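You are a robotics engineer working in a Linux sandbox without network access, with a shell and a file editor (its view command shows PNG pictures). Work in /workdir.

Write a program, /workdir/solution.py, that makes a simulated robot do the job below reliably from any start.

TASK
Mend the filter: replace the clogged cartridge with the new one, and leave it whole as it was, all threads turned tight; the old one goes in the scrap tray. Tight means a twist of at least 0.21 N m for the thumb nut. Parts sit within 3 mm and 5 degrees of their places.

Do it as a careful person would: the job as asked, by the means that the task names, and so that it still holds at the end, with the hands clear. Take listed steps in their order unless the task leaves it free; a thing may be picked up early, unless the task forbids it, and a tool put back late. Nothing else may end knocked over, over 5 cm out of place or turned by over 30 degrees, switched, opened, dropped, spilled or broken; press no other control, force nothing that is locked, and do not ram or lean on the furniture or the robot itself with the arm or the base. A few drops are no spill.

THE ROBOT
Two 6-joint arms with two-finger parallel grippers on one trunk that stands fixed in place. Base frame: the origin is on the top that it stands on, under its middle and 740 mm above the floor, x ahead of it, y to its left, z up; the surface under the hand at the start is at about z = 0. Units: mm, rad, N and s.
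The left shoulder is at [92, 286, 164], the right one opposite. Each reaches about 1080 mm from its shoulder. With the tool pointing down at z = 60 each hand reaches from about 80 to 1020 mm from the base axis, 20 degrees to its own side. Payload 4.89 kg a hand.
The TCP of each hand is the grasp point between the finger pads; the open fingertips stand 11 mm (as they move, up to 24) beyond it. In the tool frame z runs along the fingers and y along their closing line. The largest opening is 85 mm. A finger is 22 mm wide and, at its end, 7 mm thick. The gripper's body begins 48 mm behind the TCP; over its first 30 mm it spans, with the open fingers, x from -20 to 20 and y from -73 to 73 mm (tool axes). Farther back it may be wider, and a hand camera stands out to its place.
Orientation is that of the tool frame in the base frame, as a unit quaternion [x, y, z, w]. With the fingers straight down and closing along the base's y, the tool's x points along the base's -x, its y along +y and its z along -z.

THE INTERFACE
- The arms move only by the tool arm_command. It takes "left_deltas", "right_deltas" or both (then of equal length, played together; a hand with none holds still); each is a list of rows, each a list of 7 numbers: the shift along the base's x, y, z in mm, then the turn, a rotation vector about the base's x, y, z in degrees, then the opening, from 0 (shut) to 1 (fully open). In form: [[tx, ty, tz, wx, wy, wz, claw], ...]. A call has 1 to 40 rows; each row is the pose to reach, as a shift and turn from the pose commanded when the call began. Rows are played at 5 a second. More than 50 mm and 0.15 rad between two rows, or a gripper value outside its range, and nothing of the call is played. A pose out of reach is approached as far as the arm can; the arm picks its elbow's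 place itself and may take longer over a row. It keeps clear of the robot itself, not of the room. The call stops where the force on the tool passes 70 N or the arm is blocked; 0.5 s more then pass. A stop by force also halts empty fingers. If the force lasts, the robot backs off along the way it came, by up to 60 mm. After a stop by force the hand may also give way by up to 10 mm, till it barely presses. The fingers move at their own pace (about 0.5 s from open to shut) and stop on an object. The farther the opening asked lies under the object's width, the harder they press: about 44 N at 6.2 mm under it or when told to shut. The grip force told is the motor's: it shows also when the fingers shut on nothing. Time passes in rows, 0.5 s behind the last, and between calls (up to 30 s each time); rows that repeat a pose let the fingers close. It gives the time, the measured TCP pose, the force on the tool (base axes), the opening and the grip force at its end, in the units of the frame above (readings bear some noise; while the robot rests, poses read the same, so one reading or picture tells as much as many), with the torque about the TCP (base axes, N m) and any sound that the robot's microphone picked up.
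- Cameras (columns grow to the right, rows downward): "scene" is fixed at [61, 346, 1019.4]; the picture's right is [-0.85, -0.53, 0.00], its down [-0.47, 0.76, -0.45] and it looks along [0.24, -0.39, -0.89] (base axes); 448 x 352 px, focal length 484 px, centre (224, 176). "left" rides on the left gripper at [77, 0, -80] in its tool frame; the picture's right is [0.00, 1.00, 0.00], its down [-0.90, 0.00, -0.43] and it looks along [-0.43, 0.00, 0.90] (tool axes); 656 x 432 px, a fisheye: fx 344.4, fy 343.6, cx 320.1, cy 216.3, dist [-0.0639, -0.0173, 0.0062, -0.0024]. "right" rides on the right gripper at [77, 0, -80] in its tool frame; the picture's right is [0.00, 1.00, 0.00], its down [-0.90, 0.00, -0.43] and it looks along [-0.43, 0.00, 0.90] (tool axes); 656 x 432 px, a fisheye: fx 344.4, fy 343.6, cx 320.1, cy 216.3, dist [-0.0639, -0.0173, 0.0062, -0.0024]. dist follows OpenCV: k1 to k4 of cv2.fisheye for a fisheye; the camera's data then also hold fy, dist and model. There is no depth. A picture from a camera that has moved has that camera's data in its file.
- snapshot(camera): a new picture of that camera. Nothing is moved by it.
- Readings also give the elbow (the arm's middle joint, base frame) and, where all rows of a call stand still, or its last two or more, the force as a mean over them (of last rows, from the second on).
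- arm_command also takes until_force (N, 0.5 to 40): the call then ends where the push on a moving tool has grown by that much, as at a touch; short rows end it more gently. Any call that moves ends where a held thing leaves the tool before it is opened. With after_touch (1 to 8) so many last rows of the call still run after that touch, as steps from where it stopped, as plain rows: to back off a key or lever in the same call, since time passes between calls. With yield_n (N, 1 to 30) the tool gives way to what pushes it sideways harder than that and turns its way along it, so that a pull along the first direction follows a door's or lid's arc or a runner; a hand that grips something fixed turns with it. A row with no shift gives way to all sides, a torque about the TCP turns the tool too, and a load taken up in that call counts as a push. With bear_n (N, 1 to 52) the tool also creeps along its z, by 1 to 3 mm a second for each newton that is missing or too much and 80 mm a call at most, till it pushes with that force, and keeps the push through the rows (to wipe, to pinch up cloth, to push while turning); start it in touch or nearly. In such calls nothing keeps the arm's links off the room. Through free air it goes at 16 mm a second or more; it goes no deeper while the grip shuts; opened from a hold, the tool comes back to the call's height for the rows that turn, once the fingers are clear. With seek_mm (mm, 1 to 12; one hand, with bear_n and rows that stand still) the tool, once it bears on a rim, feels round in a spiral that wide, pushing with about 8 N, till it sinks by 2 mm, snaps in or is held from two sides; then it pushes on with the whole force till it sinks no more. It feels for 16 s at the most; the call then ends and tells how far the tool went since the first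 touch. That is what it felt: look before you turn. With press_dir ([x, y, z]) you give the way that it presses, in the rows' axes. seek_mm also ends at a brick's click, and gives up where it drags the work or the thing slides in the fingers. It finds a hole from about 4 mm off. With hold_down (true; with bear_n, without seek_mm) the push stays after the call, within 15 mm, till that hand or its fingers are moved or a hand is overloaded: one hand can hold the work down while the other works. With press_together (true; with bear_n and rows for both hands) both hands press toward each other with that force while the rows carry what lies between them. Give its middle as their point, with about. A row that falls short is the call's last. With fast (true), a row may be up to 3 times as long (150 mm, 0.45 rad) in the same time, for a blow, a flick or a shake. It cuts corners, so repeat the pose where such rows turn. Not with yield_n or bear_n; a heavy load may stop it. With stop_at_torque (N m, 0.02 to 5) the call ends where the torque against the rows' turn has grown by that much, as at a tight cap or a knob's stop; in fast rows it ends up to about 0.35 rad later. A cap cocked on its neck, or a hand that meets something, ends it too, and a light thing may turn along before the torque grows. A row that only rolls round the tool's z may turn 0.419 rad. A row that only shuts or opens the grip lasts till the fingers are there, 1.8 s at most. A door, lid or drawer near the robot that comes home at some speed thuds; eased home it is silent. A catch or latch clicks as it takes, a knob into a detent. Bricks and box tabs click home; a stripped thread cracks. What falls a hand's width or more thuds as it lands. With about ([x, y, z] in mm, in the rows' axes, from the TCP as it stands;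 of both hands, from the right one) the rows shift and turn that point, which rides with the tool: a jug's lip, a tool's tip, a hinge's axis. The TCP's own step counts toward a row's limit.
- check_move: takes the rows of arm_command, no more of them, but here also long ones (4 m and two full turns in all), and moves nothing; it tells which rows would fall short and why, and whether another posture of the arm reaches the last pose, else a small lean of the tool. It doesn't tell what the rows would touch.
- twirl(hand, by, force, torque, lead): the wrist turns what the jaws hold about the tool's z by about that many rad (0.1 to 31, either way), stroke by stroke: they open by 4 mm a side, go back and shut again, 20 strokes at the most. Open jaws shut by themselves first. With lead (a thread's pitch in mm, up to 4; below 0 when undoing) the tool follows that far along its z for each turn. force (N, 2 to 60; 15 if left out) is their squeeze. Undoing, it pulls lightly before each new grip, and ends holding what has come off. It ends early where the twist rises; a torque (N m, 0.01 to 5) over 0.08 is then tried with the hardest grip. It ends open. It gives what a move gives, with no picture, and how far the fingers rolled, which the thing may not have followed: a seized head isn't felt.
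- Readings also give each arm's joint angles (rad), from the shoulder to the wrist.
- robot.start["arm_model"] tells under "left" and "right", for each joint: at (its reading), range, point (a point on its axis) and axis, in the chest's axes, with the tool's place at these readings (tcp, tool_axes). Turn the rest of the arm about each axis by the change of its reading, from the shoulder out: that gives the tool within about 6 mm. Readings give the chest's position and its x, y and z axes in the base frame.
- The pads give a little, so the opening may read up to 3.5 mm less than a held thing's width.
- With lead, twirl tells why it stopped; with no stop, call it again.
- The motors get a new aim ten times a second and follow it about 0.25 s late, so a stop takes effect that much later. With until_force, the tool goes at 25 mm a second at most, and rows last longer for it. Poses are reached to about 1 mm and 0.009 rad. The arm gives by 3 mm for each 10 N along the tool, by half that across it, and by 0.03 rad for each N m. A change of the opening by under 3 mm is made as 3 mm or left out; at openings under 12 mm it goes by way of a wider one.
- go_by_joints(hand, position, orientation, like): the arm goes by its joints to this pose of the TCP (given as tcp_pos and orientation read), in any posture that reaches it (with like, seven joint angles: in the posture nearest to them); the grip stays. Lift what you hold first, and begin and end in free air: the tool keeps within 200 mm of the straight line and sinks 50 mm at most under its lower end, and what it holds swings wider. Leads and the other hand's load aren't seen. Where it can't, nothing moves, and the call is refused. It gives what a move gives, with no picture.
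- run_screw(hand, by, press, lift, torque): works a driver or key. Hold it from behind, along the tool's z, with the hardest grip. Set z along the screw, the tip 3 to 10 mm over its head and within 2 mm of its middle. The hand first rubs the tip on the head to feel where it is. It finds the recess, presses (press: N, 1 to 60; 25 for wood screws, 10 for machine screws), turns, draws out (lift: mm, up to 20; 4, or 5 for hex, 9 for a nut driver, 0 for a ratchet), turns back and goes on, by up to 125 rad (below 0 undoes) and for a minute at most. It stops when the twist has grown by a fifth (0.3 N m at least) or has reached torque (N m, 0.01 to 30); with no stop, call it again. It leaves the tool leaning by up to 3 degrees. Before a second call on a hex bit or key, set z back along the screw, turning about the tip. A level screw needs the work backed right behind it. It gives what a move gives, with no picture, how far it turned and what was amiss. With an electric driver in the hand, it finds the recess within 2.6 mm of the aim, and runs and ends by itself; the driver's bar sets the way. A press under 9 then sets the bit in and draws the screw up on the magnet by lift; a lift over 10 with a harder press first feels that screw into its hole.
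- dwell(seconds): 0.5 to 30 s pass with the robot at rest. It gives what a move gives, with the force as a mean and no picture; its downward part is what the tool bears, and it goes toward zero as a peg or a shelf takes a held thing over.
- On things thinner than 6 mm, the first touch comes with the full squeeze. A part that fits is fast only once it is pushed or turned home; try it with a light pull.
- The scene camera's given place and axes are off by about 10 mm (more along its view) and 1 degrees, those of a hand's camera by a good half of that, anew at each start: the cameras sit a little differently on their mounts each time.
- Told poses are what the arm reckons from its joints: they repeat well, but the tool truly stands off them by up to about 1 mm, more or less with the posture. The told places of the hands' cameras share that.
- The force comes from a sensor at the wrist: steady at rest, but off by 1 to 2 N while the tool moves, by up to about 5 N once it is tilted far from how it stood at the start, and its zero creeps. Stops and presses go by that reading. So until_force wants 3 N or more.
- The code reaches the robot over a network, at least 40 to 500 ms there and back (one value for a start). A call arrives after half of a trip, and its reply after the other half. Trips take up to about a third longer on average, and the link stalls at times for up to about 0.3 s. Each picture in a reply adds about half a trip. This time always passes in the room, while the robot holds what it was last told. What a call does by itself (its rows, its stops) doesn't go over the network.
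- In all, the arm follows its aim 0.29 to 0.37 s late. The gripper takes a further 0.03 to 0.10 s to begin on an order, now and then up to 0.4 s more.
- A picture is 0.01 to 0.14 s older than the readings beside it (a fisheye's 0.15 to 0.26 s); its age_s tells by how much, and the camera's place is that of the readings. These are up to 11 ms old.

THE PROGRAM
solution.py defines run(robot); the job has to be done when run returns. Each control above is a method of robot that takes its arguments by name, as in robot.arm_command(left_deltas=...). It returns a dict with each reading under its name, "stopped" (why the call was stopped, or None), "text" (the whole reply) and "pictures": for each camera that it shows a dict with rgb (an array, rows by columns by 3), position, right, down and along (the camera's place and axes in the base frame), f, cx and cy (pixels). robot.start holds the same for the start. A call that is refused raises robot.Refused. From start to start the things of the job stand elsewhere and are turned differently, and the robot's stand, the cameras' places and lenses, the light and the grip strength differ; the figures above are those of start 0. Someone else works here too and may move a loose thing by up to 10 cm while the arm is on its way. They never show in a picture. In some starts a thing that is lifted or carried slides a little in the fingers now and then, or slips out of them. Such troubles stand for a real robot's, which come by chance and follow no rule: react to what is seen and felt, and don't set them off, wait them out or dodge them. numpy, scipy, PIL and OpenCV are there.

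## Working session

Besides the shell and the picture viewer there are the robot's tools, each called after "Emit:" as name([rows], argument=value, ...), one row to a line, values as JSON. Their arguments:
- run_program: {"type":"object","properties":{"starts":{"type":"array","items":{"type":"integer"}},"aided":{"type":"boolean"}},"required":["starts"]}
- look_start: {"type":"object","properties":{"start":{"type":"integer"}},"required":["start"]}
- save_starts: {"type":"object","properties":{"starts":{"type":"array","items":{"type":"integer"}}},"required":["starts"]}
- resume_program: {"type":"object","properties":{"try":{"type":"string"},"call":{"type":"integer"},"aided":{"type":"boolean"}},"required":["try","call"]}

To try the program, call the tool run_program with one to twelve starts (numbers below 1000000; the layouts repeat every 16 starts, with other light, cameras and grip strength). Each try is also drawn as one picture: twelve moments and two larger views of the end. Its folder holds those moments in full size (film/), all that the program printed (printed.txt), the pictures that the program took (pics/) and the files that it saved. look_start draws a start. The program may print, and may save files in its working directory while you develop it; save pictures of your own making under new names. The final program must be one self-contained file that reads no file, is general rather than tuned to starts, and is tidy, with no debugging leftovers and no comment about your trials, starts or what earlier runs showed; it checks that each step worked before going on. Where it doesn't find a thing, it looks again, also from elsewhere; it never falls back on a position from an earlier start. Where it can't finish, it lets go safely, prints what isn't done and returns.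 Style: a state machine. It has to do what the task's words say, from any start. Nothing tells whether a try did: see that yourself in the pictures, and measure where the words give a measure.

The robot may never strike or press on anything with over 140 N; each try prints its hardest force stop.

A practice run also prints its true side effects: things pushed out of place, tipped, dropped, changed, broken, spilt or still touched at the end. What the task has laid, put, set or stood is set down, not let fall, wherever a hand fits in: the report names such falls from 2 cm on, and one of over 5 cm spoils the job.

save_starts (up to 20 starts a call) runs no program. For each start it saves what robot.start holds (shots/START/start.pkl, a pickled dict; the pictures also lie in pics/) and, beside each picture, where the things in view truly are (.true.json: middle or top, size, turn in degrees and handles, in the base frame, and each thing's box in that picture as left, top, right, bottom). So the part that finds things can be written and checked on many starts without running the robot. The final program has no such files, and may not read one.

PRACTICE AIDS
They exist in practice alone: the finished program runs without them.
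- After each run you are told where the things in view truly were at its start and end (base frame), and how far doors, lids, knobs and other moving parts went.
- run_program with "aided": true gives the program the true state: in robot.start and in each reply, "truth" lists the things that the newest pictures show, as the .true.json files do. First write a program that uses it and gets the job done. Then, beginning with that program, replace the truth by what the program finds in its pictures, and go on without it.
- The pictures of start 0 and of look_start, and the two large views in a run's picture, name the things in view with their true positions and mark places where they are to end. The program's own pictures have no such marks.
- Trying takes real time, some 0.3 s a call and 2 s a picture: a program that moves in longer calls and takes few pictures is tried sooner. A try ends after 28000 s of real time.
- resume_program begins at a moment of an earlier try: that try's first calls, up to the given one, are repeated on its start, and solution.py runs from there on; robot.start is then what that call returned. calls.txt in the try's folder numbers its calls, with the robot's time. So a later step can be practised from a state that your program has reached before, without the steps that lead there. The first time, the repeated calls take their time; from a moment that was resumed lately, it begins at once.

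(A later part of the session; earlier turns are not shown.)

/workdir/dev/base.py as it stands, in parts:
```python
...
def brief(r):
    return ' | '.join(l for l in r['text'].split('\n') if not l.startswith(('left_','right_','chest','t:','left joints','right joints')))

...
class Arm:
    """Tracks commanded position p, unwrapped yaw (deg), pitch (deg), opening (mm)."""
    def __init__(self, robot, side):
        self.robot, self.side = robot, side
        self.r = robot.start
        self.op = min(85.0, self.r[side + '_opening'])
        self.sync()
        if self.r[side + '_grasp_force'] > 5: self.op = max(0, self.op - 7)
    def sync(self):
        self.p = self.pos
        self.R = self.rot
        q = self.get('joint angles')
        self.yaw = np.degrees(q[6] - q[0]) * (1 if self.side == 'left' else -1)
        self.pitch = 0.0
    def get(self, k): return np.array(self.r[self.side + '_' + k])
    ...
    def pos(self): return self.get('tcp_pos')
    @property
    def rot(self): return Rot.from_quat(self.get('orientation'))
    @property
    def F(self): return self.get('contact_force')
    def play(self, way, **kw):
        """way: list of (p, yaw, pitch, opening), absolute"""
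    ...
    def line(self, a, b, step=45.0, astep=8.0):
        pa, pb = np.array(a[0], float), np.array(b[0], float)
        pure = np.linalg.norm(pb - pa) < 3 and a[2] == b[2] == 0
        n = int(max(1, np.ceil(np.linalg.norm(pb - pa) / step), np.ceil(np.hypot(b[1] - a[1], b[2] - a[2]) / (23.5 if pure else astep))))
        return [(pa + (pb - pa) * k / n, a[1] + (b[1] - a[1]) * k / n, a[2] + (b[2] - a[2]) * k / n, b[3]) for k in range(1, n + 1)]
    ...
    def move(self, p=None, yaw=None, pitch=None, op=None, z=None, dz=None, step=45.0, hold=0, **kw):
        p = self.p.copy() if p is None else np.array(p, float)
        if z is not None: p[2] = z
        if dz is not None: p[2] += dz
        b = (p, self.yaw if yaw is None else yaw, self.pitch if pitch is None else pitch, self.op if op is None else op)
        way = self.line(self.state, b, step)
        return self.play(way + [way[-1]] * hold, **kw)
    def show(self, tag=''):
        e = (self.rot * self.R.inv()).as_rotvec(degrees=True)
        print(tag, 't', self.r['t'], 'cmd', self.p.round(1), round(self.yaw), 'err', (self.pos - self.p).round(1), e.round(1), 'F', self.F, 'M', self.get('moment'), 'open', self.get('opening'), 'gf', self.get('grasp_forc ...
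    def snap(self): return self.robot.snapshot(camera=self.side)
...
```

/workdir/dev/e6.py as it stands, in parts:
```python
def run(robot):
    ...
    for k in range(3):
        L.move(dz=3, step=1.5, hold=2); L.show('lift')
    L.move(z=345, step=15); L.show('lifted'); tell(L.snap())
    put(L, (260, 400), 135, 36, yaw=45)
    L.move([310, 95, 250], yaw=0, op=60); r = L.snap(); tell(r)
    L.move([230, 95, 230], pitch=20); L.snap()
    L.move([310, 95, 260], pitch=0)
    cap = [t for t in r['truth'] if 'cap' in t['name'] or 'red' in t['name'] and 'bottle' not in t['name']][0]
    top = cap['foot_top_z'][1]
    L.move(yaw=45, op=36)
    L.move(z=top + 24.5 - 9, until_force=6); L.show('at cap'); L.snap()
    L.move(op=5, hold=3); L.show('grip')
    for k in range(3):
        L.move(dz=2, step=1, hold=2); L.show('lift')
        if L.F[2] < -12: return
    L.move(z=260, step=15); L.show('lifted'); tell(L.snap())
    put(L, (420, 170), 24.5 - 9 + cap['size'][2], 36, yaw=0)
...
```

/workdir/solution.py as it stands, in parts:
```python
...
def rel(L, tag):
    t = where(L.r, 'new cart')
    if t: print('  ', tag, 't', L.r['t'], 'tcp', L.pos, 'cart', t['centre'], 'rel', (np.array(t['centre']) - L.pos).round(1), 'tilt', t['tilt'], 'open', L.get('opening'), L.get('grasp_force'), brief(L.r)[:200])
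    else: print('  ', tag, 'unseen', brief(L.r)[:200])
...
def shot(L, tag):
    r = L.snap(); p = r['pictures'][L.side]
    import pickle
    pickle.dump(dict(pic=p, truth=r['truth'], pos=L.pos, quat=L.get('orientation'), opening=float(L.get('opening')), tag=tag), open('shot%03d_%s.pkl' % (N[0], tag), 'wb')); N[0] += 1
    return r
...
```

```bash
cd /workdir; ls runs/012_start1 | head -30 | tr '\n' ' '; cat > dev/e11.py <<'EOF'
import pickle, builtins
LOG = open('log.txt', 'w')
def print(*a): builtins.print(*a, file=LOG, flush=True)
N = [0]
def shot(L, tag):
    r = L.snap(); p = r['pictures'][L.side]
    pickle.dump(dict(pic=p, truth=r['truth'], pos=L.pos, quat=L.get('orientation'), opening=float(L.get('opening')), tag=tag), open('shot%03d_%s.pkl' % (N[0], tag.replace(' ', '')), 'wb')); N[0] += 1
    return r
def where(r, name, near=None):
    t = [t for t in r['truth'] if name in t['name']]
    if near is not None: t.sort(key=lambda t: np.linalg.norm(np.array(t.get('centre', t.get('top')))[:len(near)] - near))
    return t[0] if t else None
def xy(t): return np.array(t.get('centre', t.get('top'))[:2], float)
def rel(L, name, tag):
    t = where(L.r, name, L.pos)
    b = brief(L.r)
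    if 'force on the tool changed' in b: b = 'TOUCH ' + b.split('tool got')[-1]
    if t: print('REL', name, tag, 't', L.r['t'], 'tcp', L.pos, 'rel', [round(float(v), 1) for v in np.array(t['centre']) - L.pos], 'tilt', t['tilt'], 'yaw', t['yaw'], 'open', L.get('opening'), L.get('grasp_force'), b[:200])
    else: print('REL', name, tag, 'unseen', b[:200])
# name: (height, seat z, tcp above foot, width, open, radius)
P = {'nut': (13, 185, 25.5, 28, 46, 14), 'yoke': (12, 173, 25, 24, 46, 50), 'bell': (148, 24, 154, 32, 54, 39), 'screen': (123, 24, 134, 18, 42, 31),
     'cap': (21, 104, 32, 22, 44, 24), 'clogged': (80, 24, 78, 52, 72, 26), 'new cart': (80, 24, 78, 52, 72, 26)}
class Lost(Exception): pass
def rect(c, size, yaw):
    g = np.array([(a, b) for a in np.linspace(-size[0] / 2, size[0] / 2, 21) for b in np.linspace(-size[1] / 2, size[1] / 2, 11)])
    return g @ Rot.from_euler('z', yaw, degrees=True).as_matrix()[:2, :2].T + c
def run(robot):
    try: job(robot)
    except Lost as e: print('LOST', e); builtins.print('LOST', e)
def job(robot):
    L = Arm(robot, 'left'); R = Arm(robot, 'right')
    R.move([420, -480, 420])
    C = xy(where(robot.start, 'bell'))
    for p in ([380, 300], [230, -40], [370, -130]):
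        L.move([*p, 380], yaw=0, hold=1); shot(L, 'survey')
    for yaw, z in ((-180, 270), (-90, 270), (90, 270), (0, 270)):
        L.move([*C, z], yaw=yaw, hold=1); shot(L, 'calib')
    S = robot.start
    tray, leaf, new = where(S, 'tray'), where(S, 'filter leaflet'), where(S, 'new cart')
    obst = [(rect(xy(tray), (130, 110), tray['yaw']), 0), (rect(xy(leaf), (420, 193), leaf['yaw']), 15), (rect(C + [10, 0], (120, 150), 0), 0), (rect(xy(new), (52, 52), 0), 20), (rect(np.array([30, 0]), (120, 100), 0), 40)]
    G = np.array([(x, y) for x in range(150, 460, 10) for y in range(-260, 431, 10) if np.hypot(x - 60, y - 420) > 285 and (y > -120 or x > 300)], float)
    spot = {}
    for key, name in (('bell', 'bell'), ('screen', 'screen'), ('cap', 'cap'), ('yoke', 'yoke'), ('n0', 'nut'), ('n1', 'nut')):
        rad = P[name][5]
        d = np.min([np.linalg.norm(G[:, None] - o[None], axis=2).min(1) - m for o, m in obst], axis=0) - rad
        k = np.argmax(np.minimum(d, 45) - 0.02 * np.linalg.norm(G - C - [40, 150], axis=1))
        spot[key] = G[k]; print(key, G[k], d[k])
        obst.append((rect(G[k], (24, 152) if name == 'yoke' else (2 * rad, 2 * rad), 0), 15 if key in ('bell', 'screen') else 0))
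    def check(name, tag):
        rel(L, name, tag)
        if L.get('opening') < P[name][3] - 4.5 or L.r['stopped'] and 'force on the tool changed' not in L.r['stopped']:
            print('TEXT', brief(L.r)); shot(L, 'lost'); L.move(op=85, z=400); shot(L, 'lost'); rel(L, name, 'lost'); raise Lost(name)
    def take(name, c, foot, yaw, up):
        h, _, g, w, op, _ = P[name]
        for k in range(3):
            L.move([*c, L.p[2]], yaw=yaw, op=op)
            L.move(z=foot + g + 70, hold=1); r = shot(L, 'hover_' + name)
            t = where(r, name, c)
            c2 = xy(t)
            if np.linalg.norm(c2 - c) < 3: break
            print('MOVED', name, c, t); L.move(z=270); c = c2
        L.move(z=foot + g + 25); L.move(z=foot + g, step=8, until_force=6); rel(L, name, 'down')
        L.move(op=0, hold=2); check(name, 'grip'); shot(L, 'gripped_' + name)
        L.move(dz=30, step=10); check(name, 'lift')
        L.move(z=up, step=25); check(name, 'lift')
    def put(name, c, foot, yaw, clear=15):
        h, _, g, w, op, _ = P[name]
        L.move([*c, L.p[2]], yaw=yaw); check(name, 'carry')
        L.move(z=foot + g + clear, hold=1); check(name, 'lower'); shot(L, 'held_' + name)
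        t = where(L.r, name, L.pos); off = xy(t) - L.pos[:2]
        if np.linalg.norm(off) > 1.6: L.move([*(c - off), L.p[2]])
        L.move(z=foot + g - 5, step=5, until_force=8); check(name, 'touch')
        for k in range(3):
            t = where(L.r, name, L.pos)
            if t['foot_top_z'][0] < foot + 2: break
            print('STUCK', t)
            L.play([L.state] * 3, bear_n=8, seek_mm=4); print(brief(L.r)); L.sync(); rel(L, name, 'seek')
            L.move(z=foot + g - 5, step=5, until_force=8); check(name, 'touch')
    def leave(name, foot, up):
        L.move(op=P[name][4], hold=2); L.move(z=foot + P[name][2] + 70, hold=1); shot(L, 'left_' + name); rel(L, name, 'left'); L.move(z=up)
    def limits():
        mid = L.yaw - np.degrees(L.get('joint angles')[6]); return mid - 165, mid + 165
    for key, dy in (('n0', 62), ('n1', -62)):
        L.move([*(C + [0, dy]), 270], yaw=0, op=42); L.move(z=210.5)
        lo, hi = limits(); p = L.p.copy()
        for k in range(12):
            way = [(p, L.yaw, 0, 37)] * 2
            way += L.line(way[-1], (p, lo, 0, 37)); way += [(p, lo, 0, 0)] * 3
            p = p + [0, 0, 330 / 360]
            way += L.line(way[-1], (p + [0, 0, 0.5], hi, 0, 0)); way += [(p + [0, 0, 2.5], hi, 0, 0)] * 3
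            L.play(way); L.show('stroke')
            if L.F[2] > -2.5: break
        L.move(dz=12, step=4); check('nut', 'lift'); L.move(z=250); check('nut', 'lift')
        put('nut', spot[key], 0, 0); leave('nut', 0, 270)
    for name, up, yaw, yaw2 in (('yoke', 250, 90, 90), ('bell', 365, 45, 0), ('screen', 345, 45, 0), ('cap', 250, 45, 0)):
        take(name, C, P[name][1], yaw, up); put(name, spot[name], 0, yaw2); leave(name, 0, 270)
    take('clogged', C, 24, 45, 290)
    L.move([*xy(tray), 290], yaw=0, hold=1); r = shot(L, 'overtray'); t = where(r, 'tray'); print('TRAY', tray, t)
    put('clogged', xy(t), 4, 0); leave('clogged', 4, 270)
    c = xy(new)
    take('new cart', c, 0, -60 if c[1] > 150 else 0 if c[0] > 170 else -90, 290); put('new cart', C, 24, 45, 100); leave('new cart', 24, 270)
    for name, up, yaw, yaw2, clear in (('cap', 250, 45, 0, 20), ('screen', 345, 45, 0, 110), ('bell', 365, 45, 0, 133), ('yoke', 250, 90, 90, 35)):
        take(name, spot[name], 0, yaw2, up); put(name, C, P[name][1], yaw, clear); leave(name, P[name][1], 270)
    for key, dy in (('n1', -62), ('n0', 62)):
        take('nut', spot[key], 0, 0, 250); put('nut', C + [0, dy], 191, 0, 18)
        lo, hi = limits(); p = np.array([*(C + [0, dy]), L.p[2]])
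        L.move(op=37, hold=2); L.move(p)
        done = False
        for k in range(9):
            way = [(p, L.yaw, 0, 37)] * 2
            way += L.line(way[-1], (p, hi, 0, 37)); way += [(p, hi, 0, 0)] * 3
            L.play(way)
            q = p - [0, 0, 330 / 360]
            L.play(L.line(L.state, (q - [0, 0, 1.0 if k == 0 else 0], lo, 0, 0)), stop_at_torque=0.12); p = q
            L.show('screw'); rel(L, 'nut', 'screw')
            if L.r['stopped']: break
        for k in range(25):
            if L.yaw < lo + 5:
                L.move(op=37, hold=2); L.move(yaw=hi - 100); L.move(op=0, hold=3)
            L.move(yaw=L.yaw - 3, hold=2); L.show('tight'); rel(L, 'nut', 'tight')
            if L.get('moment')[2] > 0.36: break
        L.move(op=42, hold=2); L.move(z=270, hold=1); L.move(yaw=0, hold=1); shot(L, 'done')
    builtins.print('DONE')
EOF
cat dev/base.py dev/e11.py > solution.py
```

```text
calls.txt film film.png pics printed.txt shot000_survey.pkl shot001_survey.pkl shot002_survey.pkl shot003_survey.pkl shot004_calib.pkl shot005_calib.pkl shot006_calib.pkl shot007_calib.pkl shot008_calib.pkl shot009_hover.pkl shot010_held.pkl shot011_held.pkl shot012_hover.pkl shot013_held.pkl shot014_held.pkl shot015_hover.pkl shot016_held.pkl shot017_held.pkl solution.py 
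```

Emit:
run_program(starts=[6,7,8,9,10,11,12,13,14,15], aided=true)

```text
start 6: the program ran to its end; ended at 104 s after 31 calls; force stops 1, the hardest at 70 N; side effects: none; picture: runs/013_start6/film.png
truly, at the start (base frame, mm): new cartridge middle [426.0, -29.0, 40.0], turned -171.0 degrees; blue filter bell middle [310.0, 95.0, 98.0], turned -90.0 degrees; yellow yoke middle [310.0, 95.0, 179.0], turned -90.0 degrees; thumb nut middle [310.0, 157.0, 191.0], turned -90.0 degrees; thumb nut middle [310.0, 33.0, 191.0], turned -90.0 degrees; scrap tray top [343.0, -162.0, 4.0], turned -54.0 degrees; filter leaflet middle [606.0, 172.0, 133.0], turned -93.0 degrees; scrap tray middle [343.0, -162.0, 15.0], turned -54.0 degrees
truly, at the end (base frame, mm): new cartridge middle [426.0, -29.0, 40.0], turned -171.0 degrees; blue filter bell middle [310.0, 95.0, 98.0], turned -90.0 degrees; yellow yoke middle [310.0, 95.0, 179.0], turned -90.0 degrees; thumb nut middle [296.0, -49.0, 7.0], turned -63.0 degrees; thumb nut middle [310.0, 33.0, 191.0], turned -90.0 degrees; scrap tray top [343.0, -162.0, 4.0], turned -54.0 degrees; red bottle middle [330.0, -460.0, 64.0], turned -84.0 degrees; green bottle middle [335.0, -370.0, 64.0], turned -87.0 degrees; blue bottle middle [235.0, -460.0, 64.0], turned -94.0 degrees; scrap tray middle [343.0, -162.0, 15.0], turned -54.0 degrees; yellow bottle middle [240.0, -370.0, 64.0], turned -99.0 degrees; bottle leaflet middle [579.0, -705.0, 133.0], turned -90.0 degrees
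LOST nut

start 7: the program ran to its end; ended at 375 s after 139 calls; force stops 0; side effects: none; picture: runs/013_start7/film.png
truly, at the start (base frame, mm): new cartridge middle [202.0, -41.0, 40.0], turned 13.0 degrees; blue filter bell middle [310.0, 95.0, 98.0], turned -90.0 degrees; yellow yoke middle [310.0, 95.0, 179.0], turned -90.0 degrees; thumb nut middle [310.0, 157.0, 191.0], turned -90.0 degrees; thumb nut middle [310.0, 33.0, 191.0], turned -90.0 degrees; scrap tray top [347.0, -148.0, 4.0], turned -94.0 degrees; filter leaflet middle [549.0, -71.0, 133.0], turned -89.0 degrees; scrap tray middle [347.0, -148.0, 15.0], turned -94.0 degrees; green bottle middle [335.0, -370.0, 64.0], turned -87.0 degrees
truly, at the end (base frame, mm): new cartridge middle [202.0, -41.0, 40.0], turned 13.0 degrees; red end cap middle [191.0, 166.0, 18.0], turned -138.0 degrees; steel screen middle [351.0, 390.0, 62.0], turned -135.0 degrees; blue filter bell middle [351.0, 261.0, 74.0], turned -135.0 degrees; yellow yoke middle [188.0, 77.0, 6.0], turned -94.0 degrees; thumb nut middle [450.0, 340.0, 7.0], turned -76.0 degrees; thumb nut middle [451.0, 430.0, 7.0], turned -68.0 degrees; clogged cartridge middle [309.0, 95.0, 64.0], turned -92.0 degrees; scrap tray top [347.0, -148.0, 4.0], turned -94.0 degrees; red bottle middle [330.0, -460.0, 64.0], turned -84.0 degrees; green bottle middle [335.0, -370.0, 64.0], turned -87.0 degrees; blue bottle middle [235.0, -460.0, 64.0], turned -94.0 degrees; yellow bottle middle [240.0, -370.0, 64.0], turned -99.0 degrees; filter leaflet middle [549.0, -71.0, 133.0], turned -89.0 degrees; bottle leaflet middle [579.0, -705.0, 133.0], turned -90.0 degrees
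LOST clogged

start 8: the program ran to its end; ended at 649 s after 320 calls; force stops 0; side effects: none; picture: runs/013_start8/film.png
truly, at the start (base frame, mm): new cartridge middle [252.0, -48.0, 40.0], turned -117.0 degrees; blue filter bell middle [310.0, 95.0, 98.0], turned -90.0 degrees; yellow yoke middle [310.0, 95.0, 179.0], turned -90.0 degrees; thumb nut middle [310.0, 157.0, 191.0], turned -90.0 degrees; thumb nut middle [310.0, 33.0, 191.0], turned -90.0 degrees; scrap tray top [389.0, -220.0, 4.0], turned -98.0 degrees; filter leaflet middle [561.0, 119.0, 133.0], turned -100.0 degrees; scrap tray middle [389.0, -220.0, 15.0], turned -98.0 degrees; green bottle middle [335.0, -370.0, 64.0], turned -87.0 degrees
truly, at the end (base frame, mm): blue filter bell middle [311.0, 95.0, 98.0], turned -90.0 degrees; yellow yoke middle [310.0, 96.0, 178.0], turned -89.0 degrees; thumb nut middle [310.0, 157.0, 191.0], turned -98.0 degrees; thumb nut middle [310.0, 33.0, 191.0], turned -93.0 degrees; clogged cartridge middle [389.0, -220.0, 44.0], turned -135.0 degrees; scrap tray top [389.0, -220.0, 4.0], turned -98.0 degrees; filter leaflet middle [561.0, 119.0, 133.0], turned -100.0 degrees; red bottle middle [330.0, -460.0, 64.0], turned -84.0 degrees; green bottle middle [335.0, -370.0, 64.0], turned -87.0 degrees; blue bottle middle [235.0, -460.0, 64.0], turned -94.0 degrees; yellow bottle middle [240.0, -370.0, 64.0], turned -99.0 degrees; bottle leaflet middle [579.0, -705.0, 133.0], turned -90.0 degrees
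DONE

start 9: the program ran to its end; ended at 599 s after 296 calls; force stops 0; side effects: none; picture: runs/013_start9/film.png
truly, at the start (base frame, mm): new cartridge middle [296.0, -117.0, 40.0], turned -44.0 degrees; blue filter bell middle [310.0, 95.0, 98.0], turned -90.0 degrees; yellow yoke middle [310.0, 95.0, 179.0], turned -90.0 degrees; thumb nut middle [310.0, 157.0, 191.0], turned -90.0 degrees; thumb nut middle [310.0, 33.0, 191.0], turned -90.0 degrees; scrap tray top [440.0, -222.0, 4.0], turned -92.0 degrees; filter leaflet middle [548.0, 157.0, 133.0], turned -93.0 degrees; scrap tray middle [440.0, -222.0, 15.0], turned -92.0 degrees
truly, at the end (base frame, mm): blue filter bell middle [310.0, 95.0, 98.0], turned -90.0 degrees; yellow yoke middle [310.0, 95.0, 178.0], turned -90.0 degrees; thumb nut middle [310.0, 157.0, 191.0], turned -100.0 degrees; thumb nut middle [310.0, 33.0, 191.0], turned -98.0 degrees; clogged cartridge middle [440.0, -222.0, 44.0], turned -135.0 degrees; scrap tray top [440.0, -222.0, 4.0], turned -92.0 degrees; filter leaflet middle [548.0, 157.0, 133.0], turned -93.0 degrees; red bottle middle [330.0, -460.0, 64.0], turned -84.0 degrees; green bottle middle [335.0, -370.0, 64.0], turned -87.0 degrees; blue bottle middle [235.0, -460.0, 64.0], turned -94.0 degrees; yellow bottle middle [240.0, -370.0, 64.0], turned -99.0 degrees; bottle leaflet middle [579.0, -705.0, 133.0], turned -90.0 degrees
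DONE

start 10: the program ran to its end; ended at 634 s after 299 calls; force stops 0; side effects: none; picture: runs/013_start10/film.png
truly, at the start (base frame, mm): new cartridge middle [266.0, -73.0, 40.0], turned 44.0 degrees; blue filter bell middle [310.0, 95.0, 98.0], turned -90.0 degrees; yellow yoke middle [310.0, 95.0, 179.0], turned -90.0 degrees; thumb nut middle [310.0, 157.0, 191.0], turned -90.0 degrees; thumb nut middle [310.0, 33.0, 191.0], turned -90.0 degrees; scrap tray top [398.0, -223.0, 4.0], turned -62.0 degrees; filter leaflet middle [593.0, 0.0, 133.0], turned -89.0 degrees; scrap tray middle [398.0, -223.0, 15.0], turned -62.0 degrees
truly, at the end (base frame, mm): blue filter bell middle [310.0, 96.0, 98.0], turned -90.0 degrees; yellow yoke middle [309.0, 95.0, 179.0], turned -90.0 degrees; thumb nut middle [310.0, 157.0, 191.0], turned -96.0 degrees; thumb nut middle [310.0, 33.0, 191.0], turned -91.0 degrees; clogged cartridge middle [398.0, -224.0, 44.0], turned -135.0 degrees; scrap tray top [398.0, -223.0, 4.0], turned -62.0 degrees; filter leaflet middle [593.0, 0.0, 133.0], turned -89.0 degrees; red bottle middle [330.0, -460.0, 64.0], turned -84.0 degrees; green bottle middle [335.0, -370.0, 64.0], turned -87.0 degrees; blue bottle middle [235.0, -460.0, 64.0], turned -94.0 degrees; yellow bottle middle [240.0, -370.0, 64.0], turned -99.0 degrees; bottle leaflet middle [579.0, -705.0, 133.0], turned -90.0 degrees
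DONE

start 11: the program ran to its end; ended at 577 s after 294 calls; force stops 0; side effects: none; picture: runs/013_start11/film.png
truly, at the start (base frame, mm): new cartridge middle [206.0, 249.0, 40.0], turned -80.0 degrees; blue filter bell middle [310.0, 95.0, 98.0], turned -90.0 degrees; yellow yoke middle [310.0, 95.0, 179.0], turned -90.0 degrees; thumb nut middle [310.0, 157.0, 191.0], turned -90.0 degrees; thumb nut middle [310.0, 33.0, 191.0], turned -90.0 degrees; scrap tray top [331.0, -115.0, 4.0], turned -77.0 degrees; filter leaflet middle [604.0, 167.0, 133.0], turned -98.0 degrees
truly, at the end (base frame, mm): blue filter bell middle [310.0, 95.0, 98.0], turned -90.0 degrees; yellow yoke middle [310.0, 95.0, 178.0], turned -90.0 degrees; thumb nut middle [310.0, 157.0, 191.0], turned -100.0 degrees; thumb nut middle [310.0, 33.0, 191.0], turned -87.0 degrees; clogged cartridge middle [331.0, -115.0, 44.0], turned -135.0 degrees; scrap tray top [331.0, -115.0, 4.0], turned -77.0 degrees; filter leaflet middle [604.0, 167.0, 133.0], turned -98.0 degrees; red bottle middle [330.0, -460.0, 64.0], turned -84.0 degrees; scrap tray middle [331.0, -115.0, 15.0], turned -77.0 degrees; green bottle middle [335.0, -370.0, 64.0], turned -87.0 degrees; blue bottle middle [235.0, -460.0, 64.0], turned -94.0 degrees; yellow bottle middle [240.0, -370.0, 64.0], turned -99.0 degrees; bottle leaflet middle [579.0, -705.0, 133.0], turned -90.0 degrees
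DONE

start 12: the program ran to its end; ended at 611 s after 300 calls; force stops 0; side effects: none; picture: runs/013_start12/film.png
truly, at the start (base frame, mm): new cartridge middle [122.0, 5.0, 40.0], turned -131.0 degrees; blue filter bell middle [310.0, 95.0, 98.0], turned -90.0 degrees; yellow yoke middle [310.0, 95.0, 179.0], turned -90.0 degrees; thumb nut middle [310.0, 157.0, 191.0], turned -90.0 degrees; thumb nut middle [310.0, 33.0, 191.0], turned -90.0 degrees; scrap tray top [330.0, -140.0, 4.0], turned -165.0 degrees; filter leaflet middle [548.0, -34.0, 133.0], turned -83.0 degrees; scrap tray middle [330.0, -140.0, 15.0], turned -165.0 degrees
truly, at the end (base frame, mm): blue filter bell middle [310.0, 96.0, 98.0], turned -90.0 degrees; yellow yoke middle [309.0, 96.0, 178.0], turned -90.0 degrees; thumb nut middle [310.0, 157.0, 191.0], turned -108.0 degrees; thumb nut middle [310.0, 33.0, 191.0], turned -96.0 degrees; clogged cartridge middle [331.0, -140.0, 44.0], turned -135.0 degrees; scrap tray top [330.0, -140.0, 4.0], turned -165.0 degrees; filter leaflet middle [548.0, -34.0, 133.0], turned -83.0 degrees; red bottle middle [330.0, -460.0, 64.0], turned -84.0 degrees; green bottle middle [335.0, -370.0, 64.0], turned -87.0 degrees; scrap tray middle [330.0, -140.0, 15.0], turned -165.0 degrees; blue bottle middle [235.0, -460.0, 64.0], turned -94.0 degrees; yellow bottle middle [240.0, -370.0, 64.0], turned -99.0 degrees; bottle leaflet middle [579.0, -705.0, 133.0], turned -90.0 degrees
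DONE

start 13: the program ran to its end; ended at 356 s after 166 calls; force stops 0; side effects: none; picture: runs/013_start13/film.png
truly, at the start (base frame, mm): new cartridge middle [248.0, -81.0, 40.0], turned 156.0 degrees; blue filter bell middle [310.0, 95.0, 98.0], turned -90.0 degrees; yellow yoke middle [310.0, 95.0, 179.0], turned -90.0 degrees; thumb nut middle [310.0, 157.0, 191.0], turned -90.0 degrees; thumb nut middle [310.0, 33.0, 191.0], turned -90.0 degrees; scrap tray top [372.0, -180.0, 4.0], turned -109.0 degrees; filter leaflet middle [587.0, -17.0, 133.0], turned -83.0 degrees; scrap tray middle [372.0, -180.0, 15.0], turned -109.0 degrees; green bottle middle [335.0, -370.0, 64.0], turned -87.0 degrees
truly, at the end (base frame, mm): new cartridge middle [310.0, 94.0, 64.0], turned -152.0 degrees; red end cap middle [182.0, 224.0, 11.0], turned -133.0 degrees; steel screen middle [350.0, 390.0, 62.0], turned -135.0 degrees; blue filter bell middle [350.0, 261.0, 74.0], turned -135.0 degrees; yellow yoke middle [411.0, -50.0, 21.0], turned -90.0 degrees; thumb nut middle [201.0, 70.0, 7.0], turned -75.0 degrees; thumb nut middle [450.0, 340.0, 7.0], turned -65.0 degrees; clogged cartridge middle [372.0, -180.0, 44.0], turned -135.0 degrees; scrap tray top [372.0, -180.0, 4.0], turned -109.0 degrees; red bottle middle [330.0, -460.0, 64.0], turned -84.0 degrees; green bottle middle [335.0, -370.0, 64.0], turned -87.0 degrees; blue bottle middle [235.0, -460.0, 64.0], turned -94.0 degrees; yellow bottle middle [240.0, -370.0, 64.0], turned -99.0 degrees; bottle leaflet middle [579.0, -705.0, 133.0], turned -90.0 degrees
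LOST cap

start 14: the program ran to its end; ended at 586 s after 304 calls; force stops 0; side effects: none; picture: runs/013_start14/film.png
truly, at the start (base frame, mm): new cartridge middle [177.0, 188.0, 40.0], turned 142.0 degrees; blue filter bell middle [310.0, 145.0, 98.0], turned -90.0 degrees; yellow yoke middle [310.0, 145.0, 179.0], turned -90.0 degrees; thumb nut middle [310.0, 207.0, 191.0], turned -90.0 degrees; thumb nut middle [310.0, 83.0, 191.0], turned -90.0 degrees; scrap tray top [384.0, -22.0, 4.0], turned -84.0 degrees; green bottle middle [335.0, -320.0, 64.0], turned -87.0 degrees; red bottle middle [330.0, -410.0, 64.0], turned -84.0 degrees; filter leaflet middle [595.0, 111.0, 133.0], turned -92.0 degrees
truly, at the end (base frame, mm): blue filter bell middle [310.0, 145.0, 98.0], turned -94.0 degrees; yellow yoke middle [310.0, 145.0, 179.0], turned -90.0 degrees; thumb nut middle [310.0, 207.0, 191.0], turned -112.0 degrees; thumb nut middle [310.0, 83.0, 191.0], turned -95.0 degrees; clogged cartridge middle [384.0, -22.0, 44.0], turned -135.0 degrees; scrap tray top [384.0, -22.0, 4.0], turned -84.0 degrees; filter leaflet middle [595.0, 111.0, 133.0], turned -92.0 degrees; scrap tray middle [384.0, -22.0, 15.0], turned -84.0 degrees; red bottle middle [330.0, -410.0, 64.0], turned -84.0 degrees; green bottle middle [335.0, -320.0, 64.0], turned -87.0 degrees; bottle leaflet middle [579.0, -655.0, 133.0], turned -90.0 degrees; blue bottle middle [235.0, -410.0, 64.0], turned -94.0 degrees; yellow bottle middle [240.0, -320.0, 64.0], turned -99.0 degrees
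DONE

start 15: the program ran to its end; ended at 585 s after 302 calls; force stops 0; side effects: none; picture: runs/013_start15/film.png
truly, at the start (base frame, mm): new cartridge middle [393.0, -16.0, 40.0], turned -45.0 degrees; blue filter bell middle [310.0, 145.0, 98.0], turned -90.0 degrees; yellow yoke middle [310.0, 145.0, 179.0], turned -90.0 degrees; thumb nut middle [310.0, 207.0, 191.0], turned -90.0 degrees; thumb nut middle [310.0, 83.0, 191.0], turned -90.0 degrees; scrap tray top [244.0, -86.0, 4.0], turned -135.0 degrees; filter leaflet middle [584.0, 240.0, 133.0], turned -80.0 degrees; green bottle middle [335.0, -320.0, 64.0], turned -87.0 degrees; red bottle middle [330.0, -410.0, 64.0], turned -84.0 degrees
truly, at the end (base frame, mm): blue filter bell middle [310.0, 145.0, 98.0], turned -90.0 degrees; yellow yoke middle [310.0, 145.0, 178.0], turned -90.0 degrees; thumb nut middle [310.0, 207.0, 191.0], turned -109.0 degrees; thumb nut middle [310.0, 83.0, 191.0], turned -101.0 degrees; clogged cartridge middle [244.0, -86.0, 44.0], turned -135.0 degrees; scrap tray top [244.0, -86.0, 4.0], turned -135.0 degrees; filter leaflet middle [584.0, 240.0, 133.0], turned -80.0 degrees; red bottle middle [330.0, -410.0, 64.0], turned -84.0 degrees; scrap tray middle [244.0, -86.0, 15.0], turned -135.0 degrees; green bottle middle [335.0, -320.0, 64.0], turned -87.0 degrees; bottle leaflet middle [579.0, -655.0, 133.0], turned -90.0 degrees; blue bottle middle [235.0, -410.0, 64.0], turned -94.0 degrees; yellow bottle middle [240.0, -320.0, 64.0], turned -99.0 degrees
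DONE
```

```bash
cd /workdir; for D in runs/013*; do echo $D; grep -E "MOVED|LOST|STUCK|REACH|TEXT|unseen" $D/log.txt | cut -c1-330; done
```

```text
runs/013_start10
STUCK {'name': 'thumb nut', 'centre': [310.0, 33.0, 203.0], 'size': [28.0, 28.0, 13.0], 'yaw': -72.0, 'tilt': 0, 'foot_top_z': [196.0, 210.0]}
runs/013_start11
runs/013_start12
runs/013_start13
TEXT 
LOST cap
runs/013_start14
runs/013_start15
runs/013_start6
TEXT stops so far: 1, the hardest at 70 N | stopped in row 6 (left hand): the force on the tool passed its limit at 70 N (the readings are from after the stop); the commanded pose is now the measured one
LOST nut
runs/013_start7
STUCK {'name': 'red end cap', 'centre': [190.0, 160.0, 22.0], 'size': [48.0, 48.0, 21.0], 'yaw': -136.0, 'tilt': 1, 'foot_top_z': [11.0, 33.0]}
STUCK {'name': 'red end cap', 'centre': [191.0, 160.0, 22.0], 'size': [48.0, 48.0, 21.0], 'yaw': -136.0, 'tilt': 3, 'foot_top_z': [10.0, 34.0]}
STUCK {'name': 'red end cap', 'centre': [191.0, 161.0, 22.0], 'size': [48.0, 48.0, 21.0], 'yaw': -136.0, 'tilt': 3, 'foot_top_z': [10.0, 34.0]}
TEXT stopped in row 5 (left hand): the held thing left the tool; the commanded pose is now the measured one
LOST clogged
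runs/013_start8
STUCK {'name': 'red end cap', 'centre': [190.0, 160.0, 22.0], 'size': [48.0, 48.0, 21.0], 'yaw': -135.0, 'tilt': 1, 'foot_top_z': [11.0, 33.0]}
STUCK {'name': 'red end cap', 'centre': [191.0, 159.0, 22.0], 'size': [48.0, 48.0, 21.0], 'yaw': -135.0, 'tilt': 2, 'foot_top_z': [11.0, 34.0]}
STUCK {'name': 'red end cap', 'centre': [193.0, 159.0, 22.0], 'size': [48.0, 48.0, 21.0], 'yaw': -135.0, 'tilt': 2, 'foot_top_z': [11.0, 34.0]}
MOVED cap [190. 160.] {'name': 'red end cap', 'centre': [194.0, 162.0, 18.0], 'size': [48.0, 48.0, 21.0], 'yaw': -138.0, 'tilt': 20, 'foot_top_z': [-4.0, 40.0]}
MOVED yoke [190.  70.] {'name': 'yellow yoke', 'centre': [186.0, 72.0, 6.0], 'size': [152.0, 24.0, 12.0], 'yaw': -94.0, 'tilt': 0, 'foot_top_z': [0.0, 12.0]}
runs/013_start9
```

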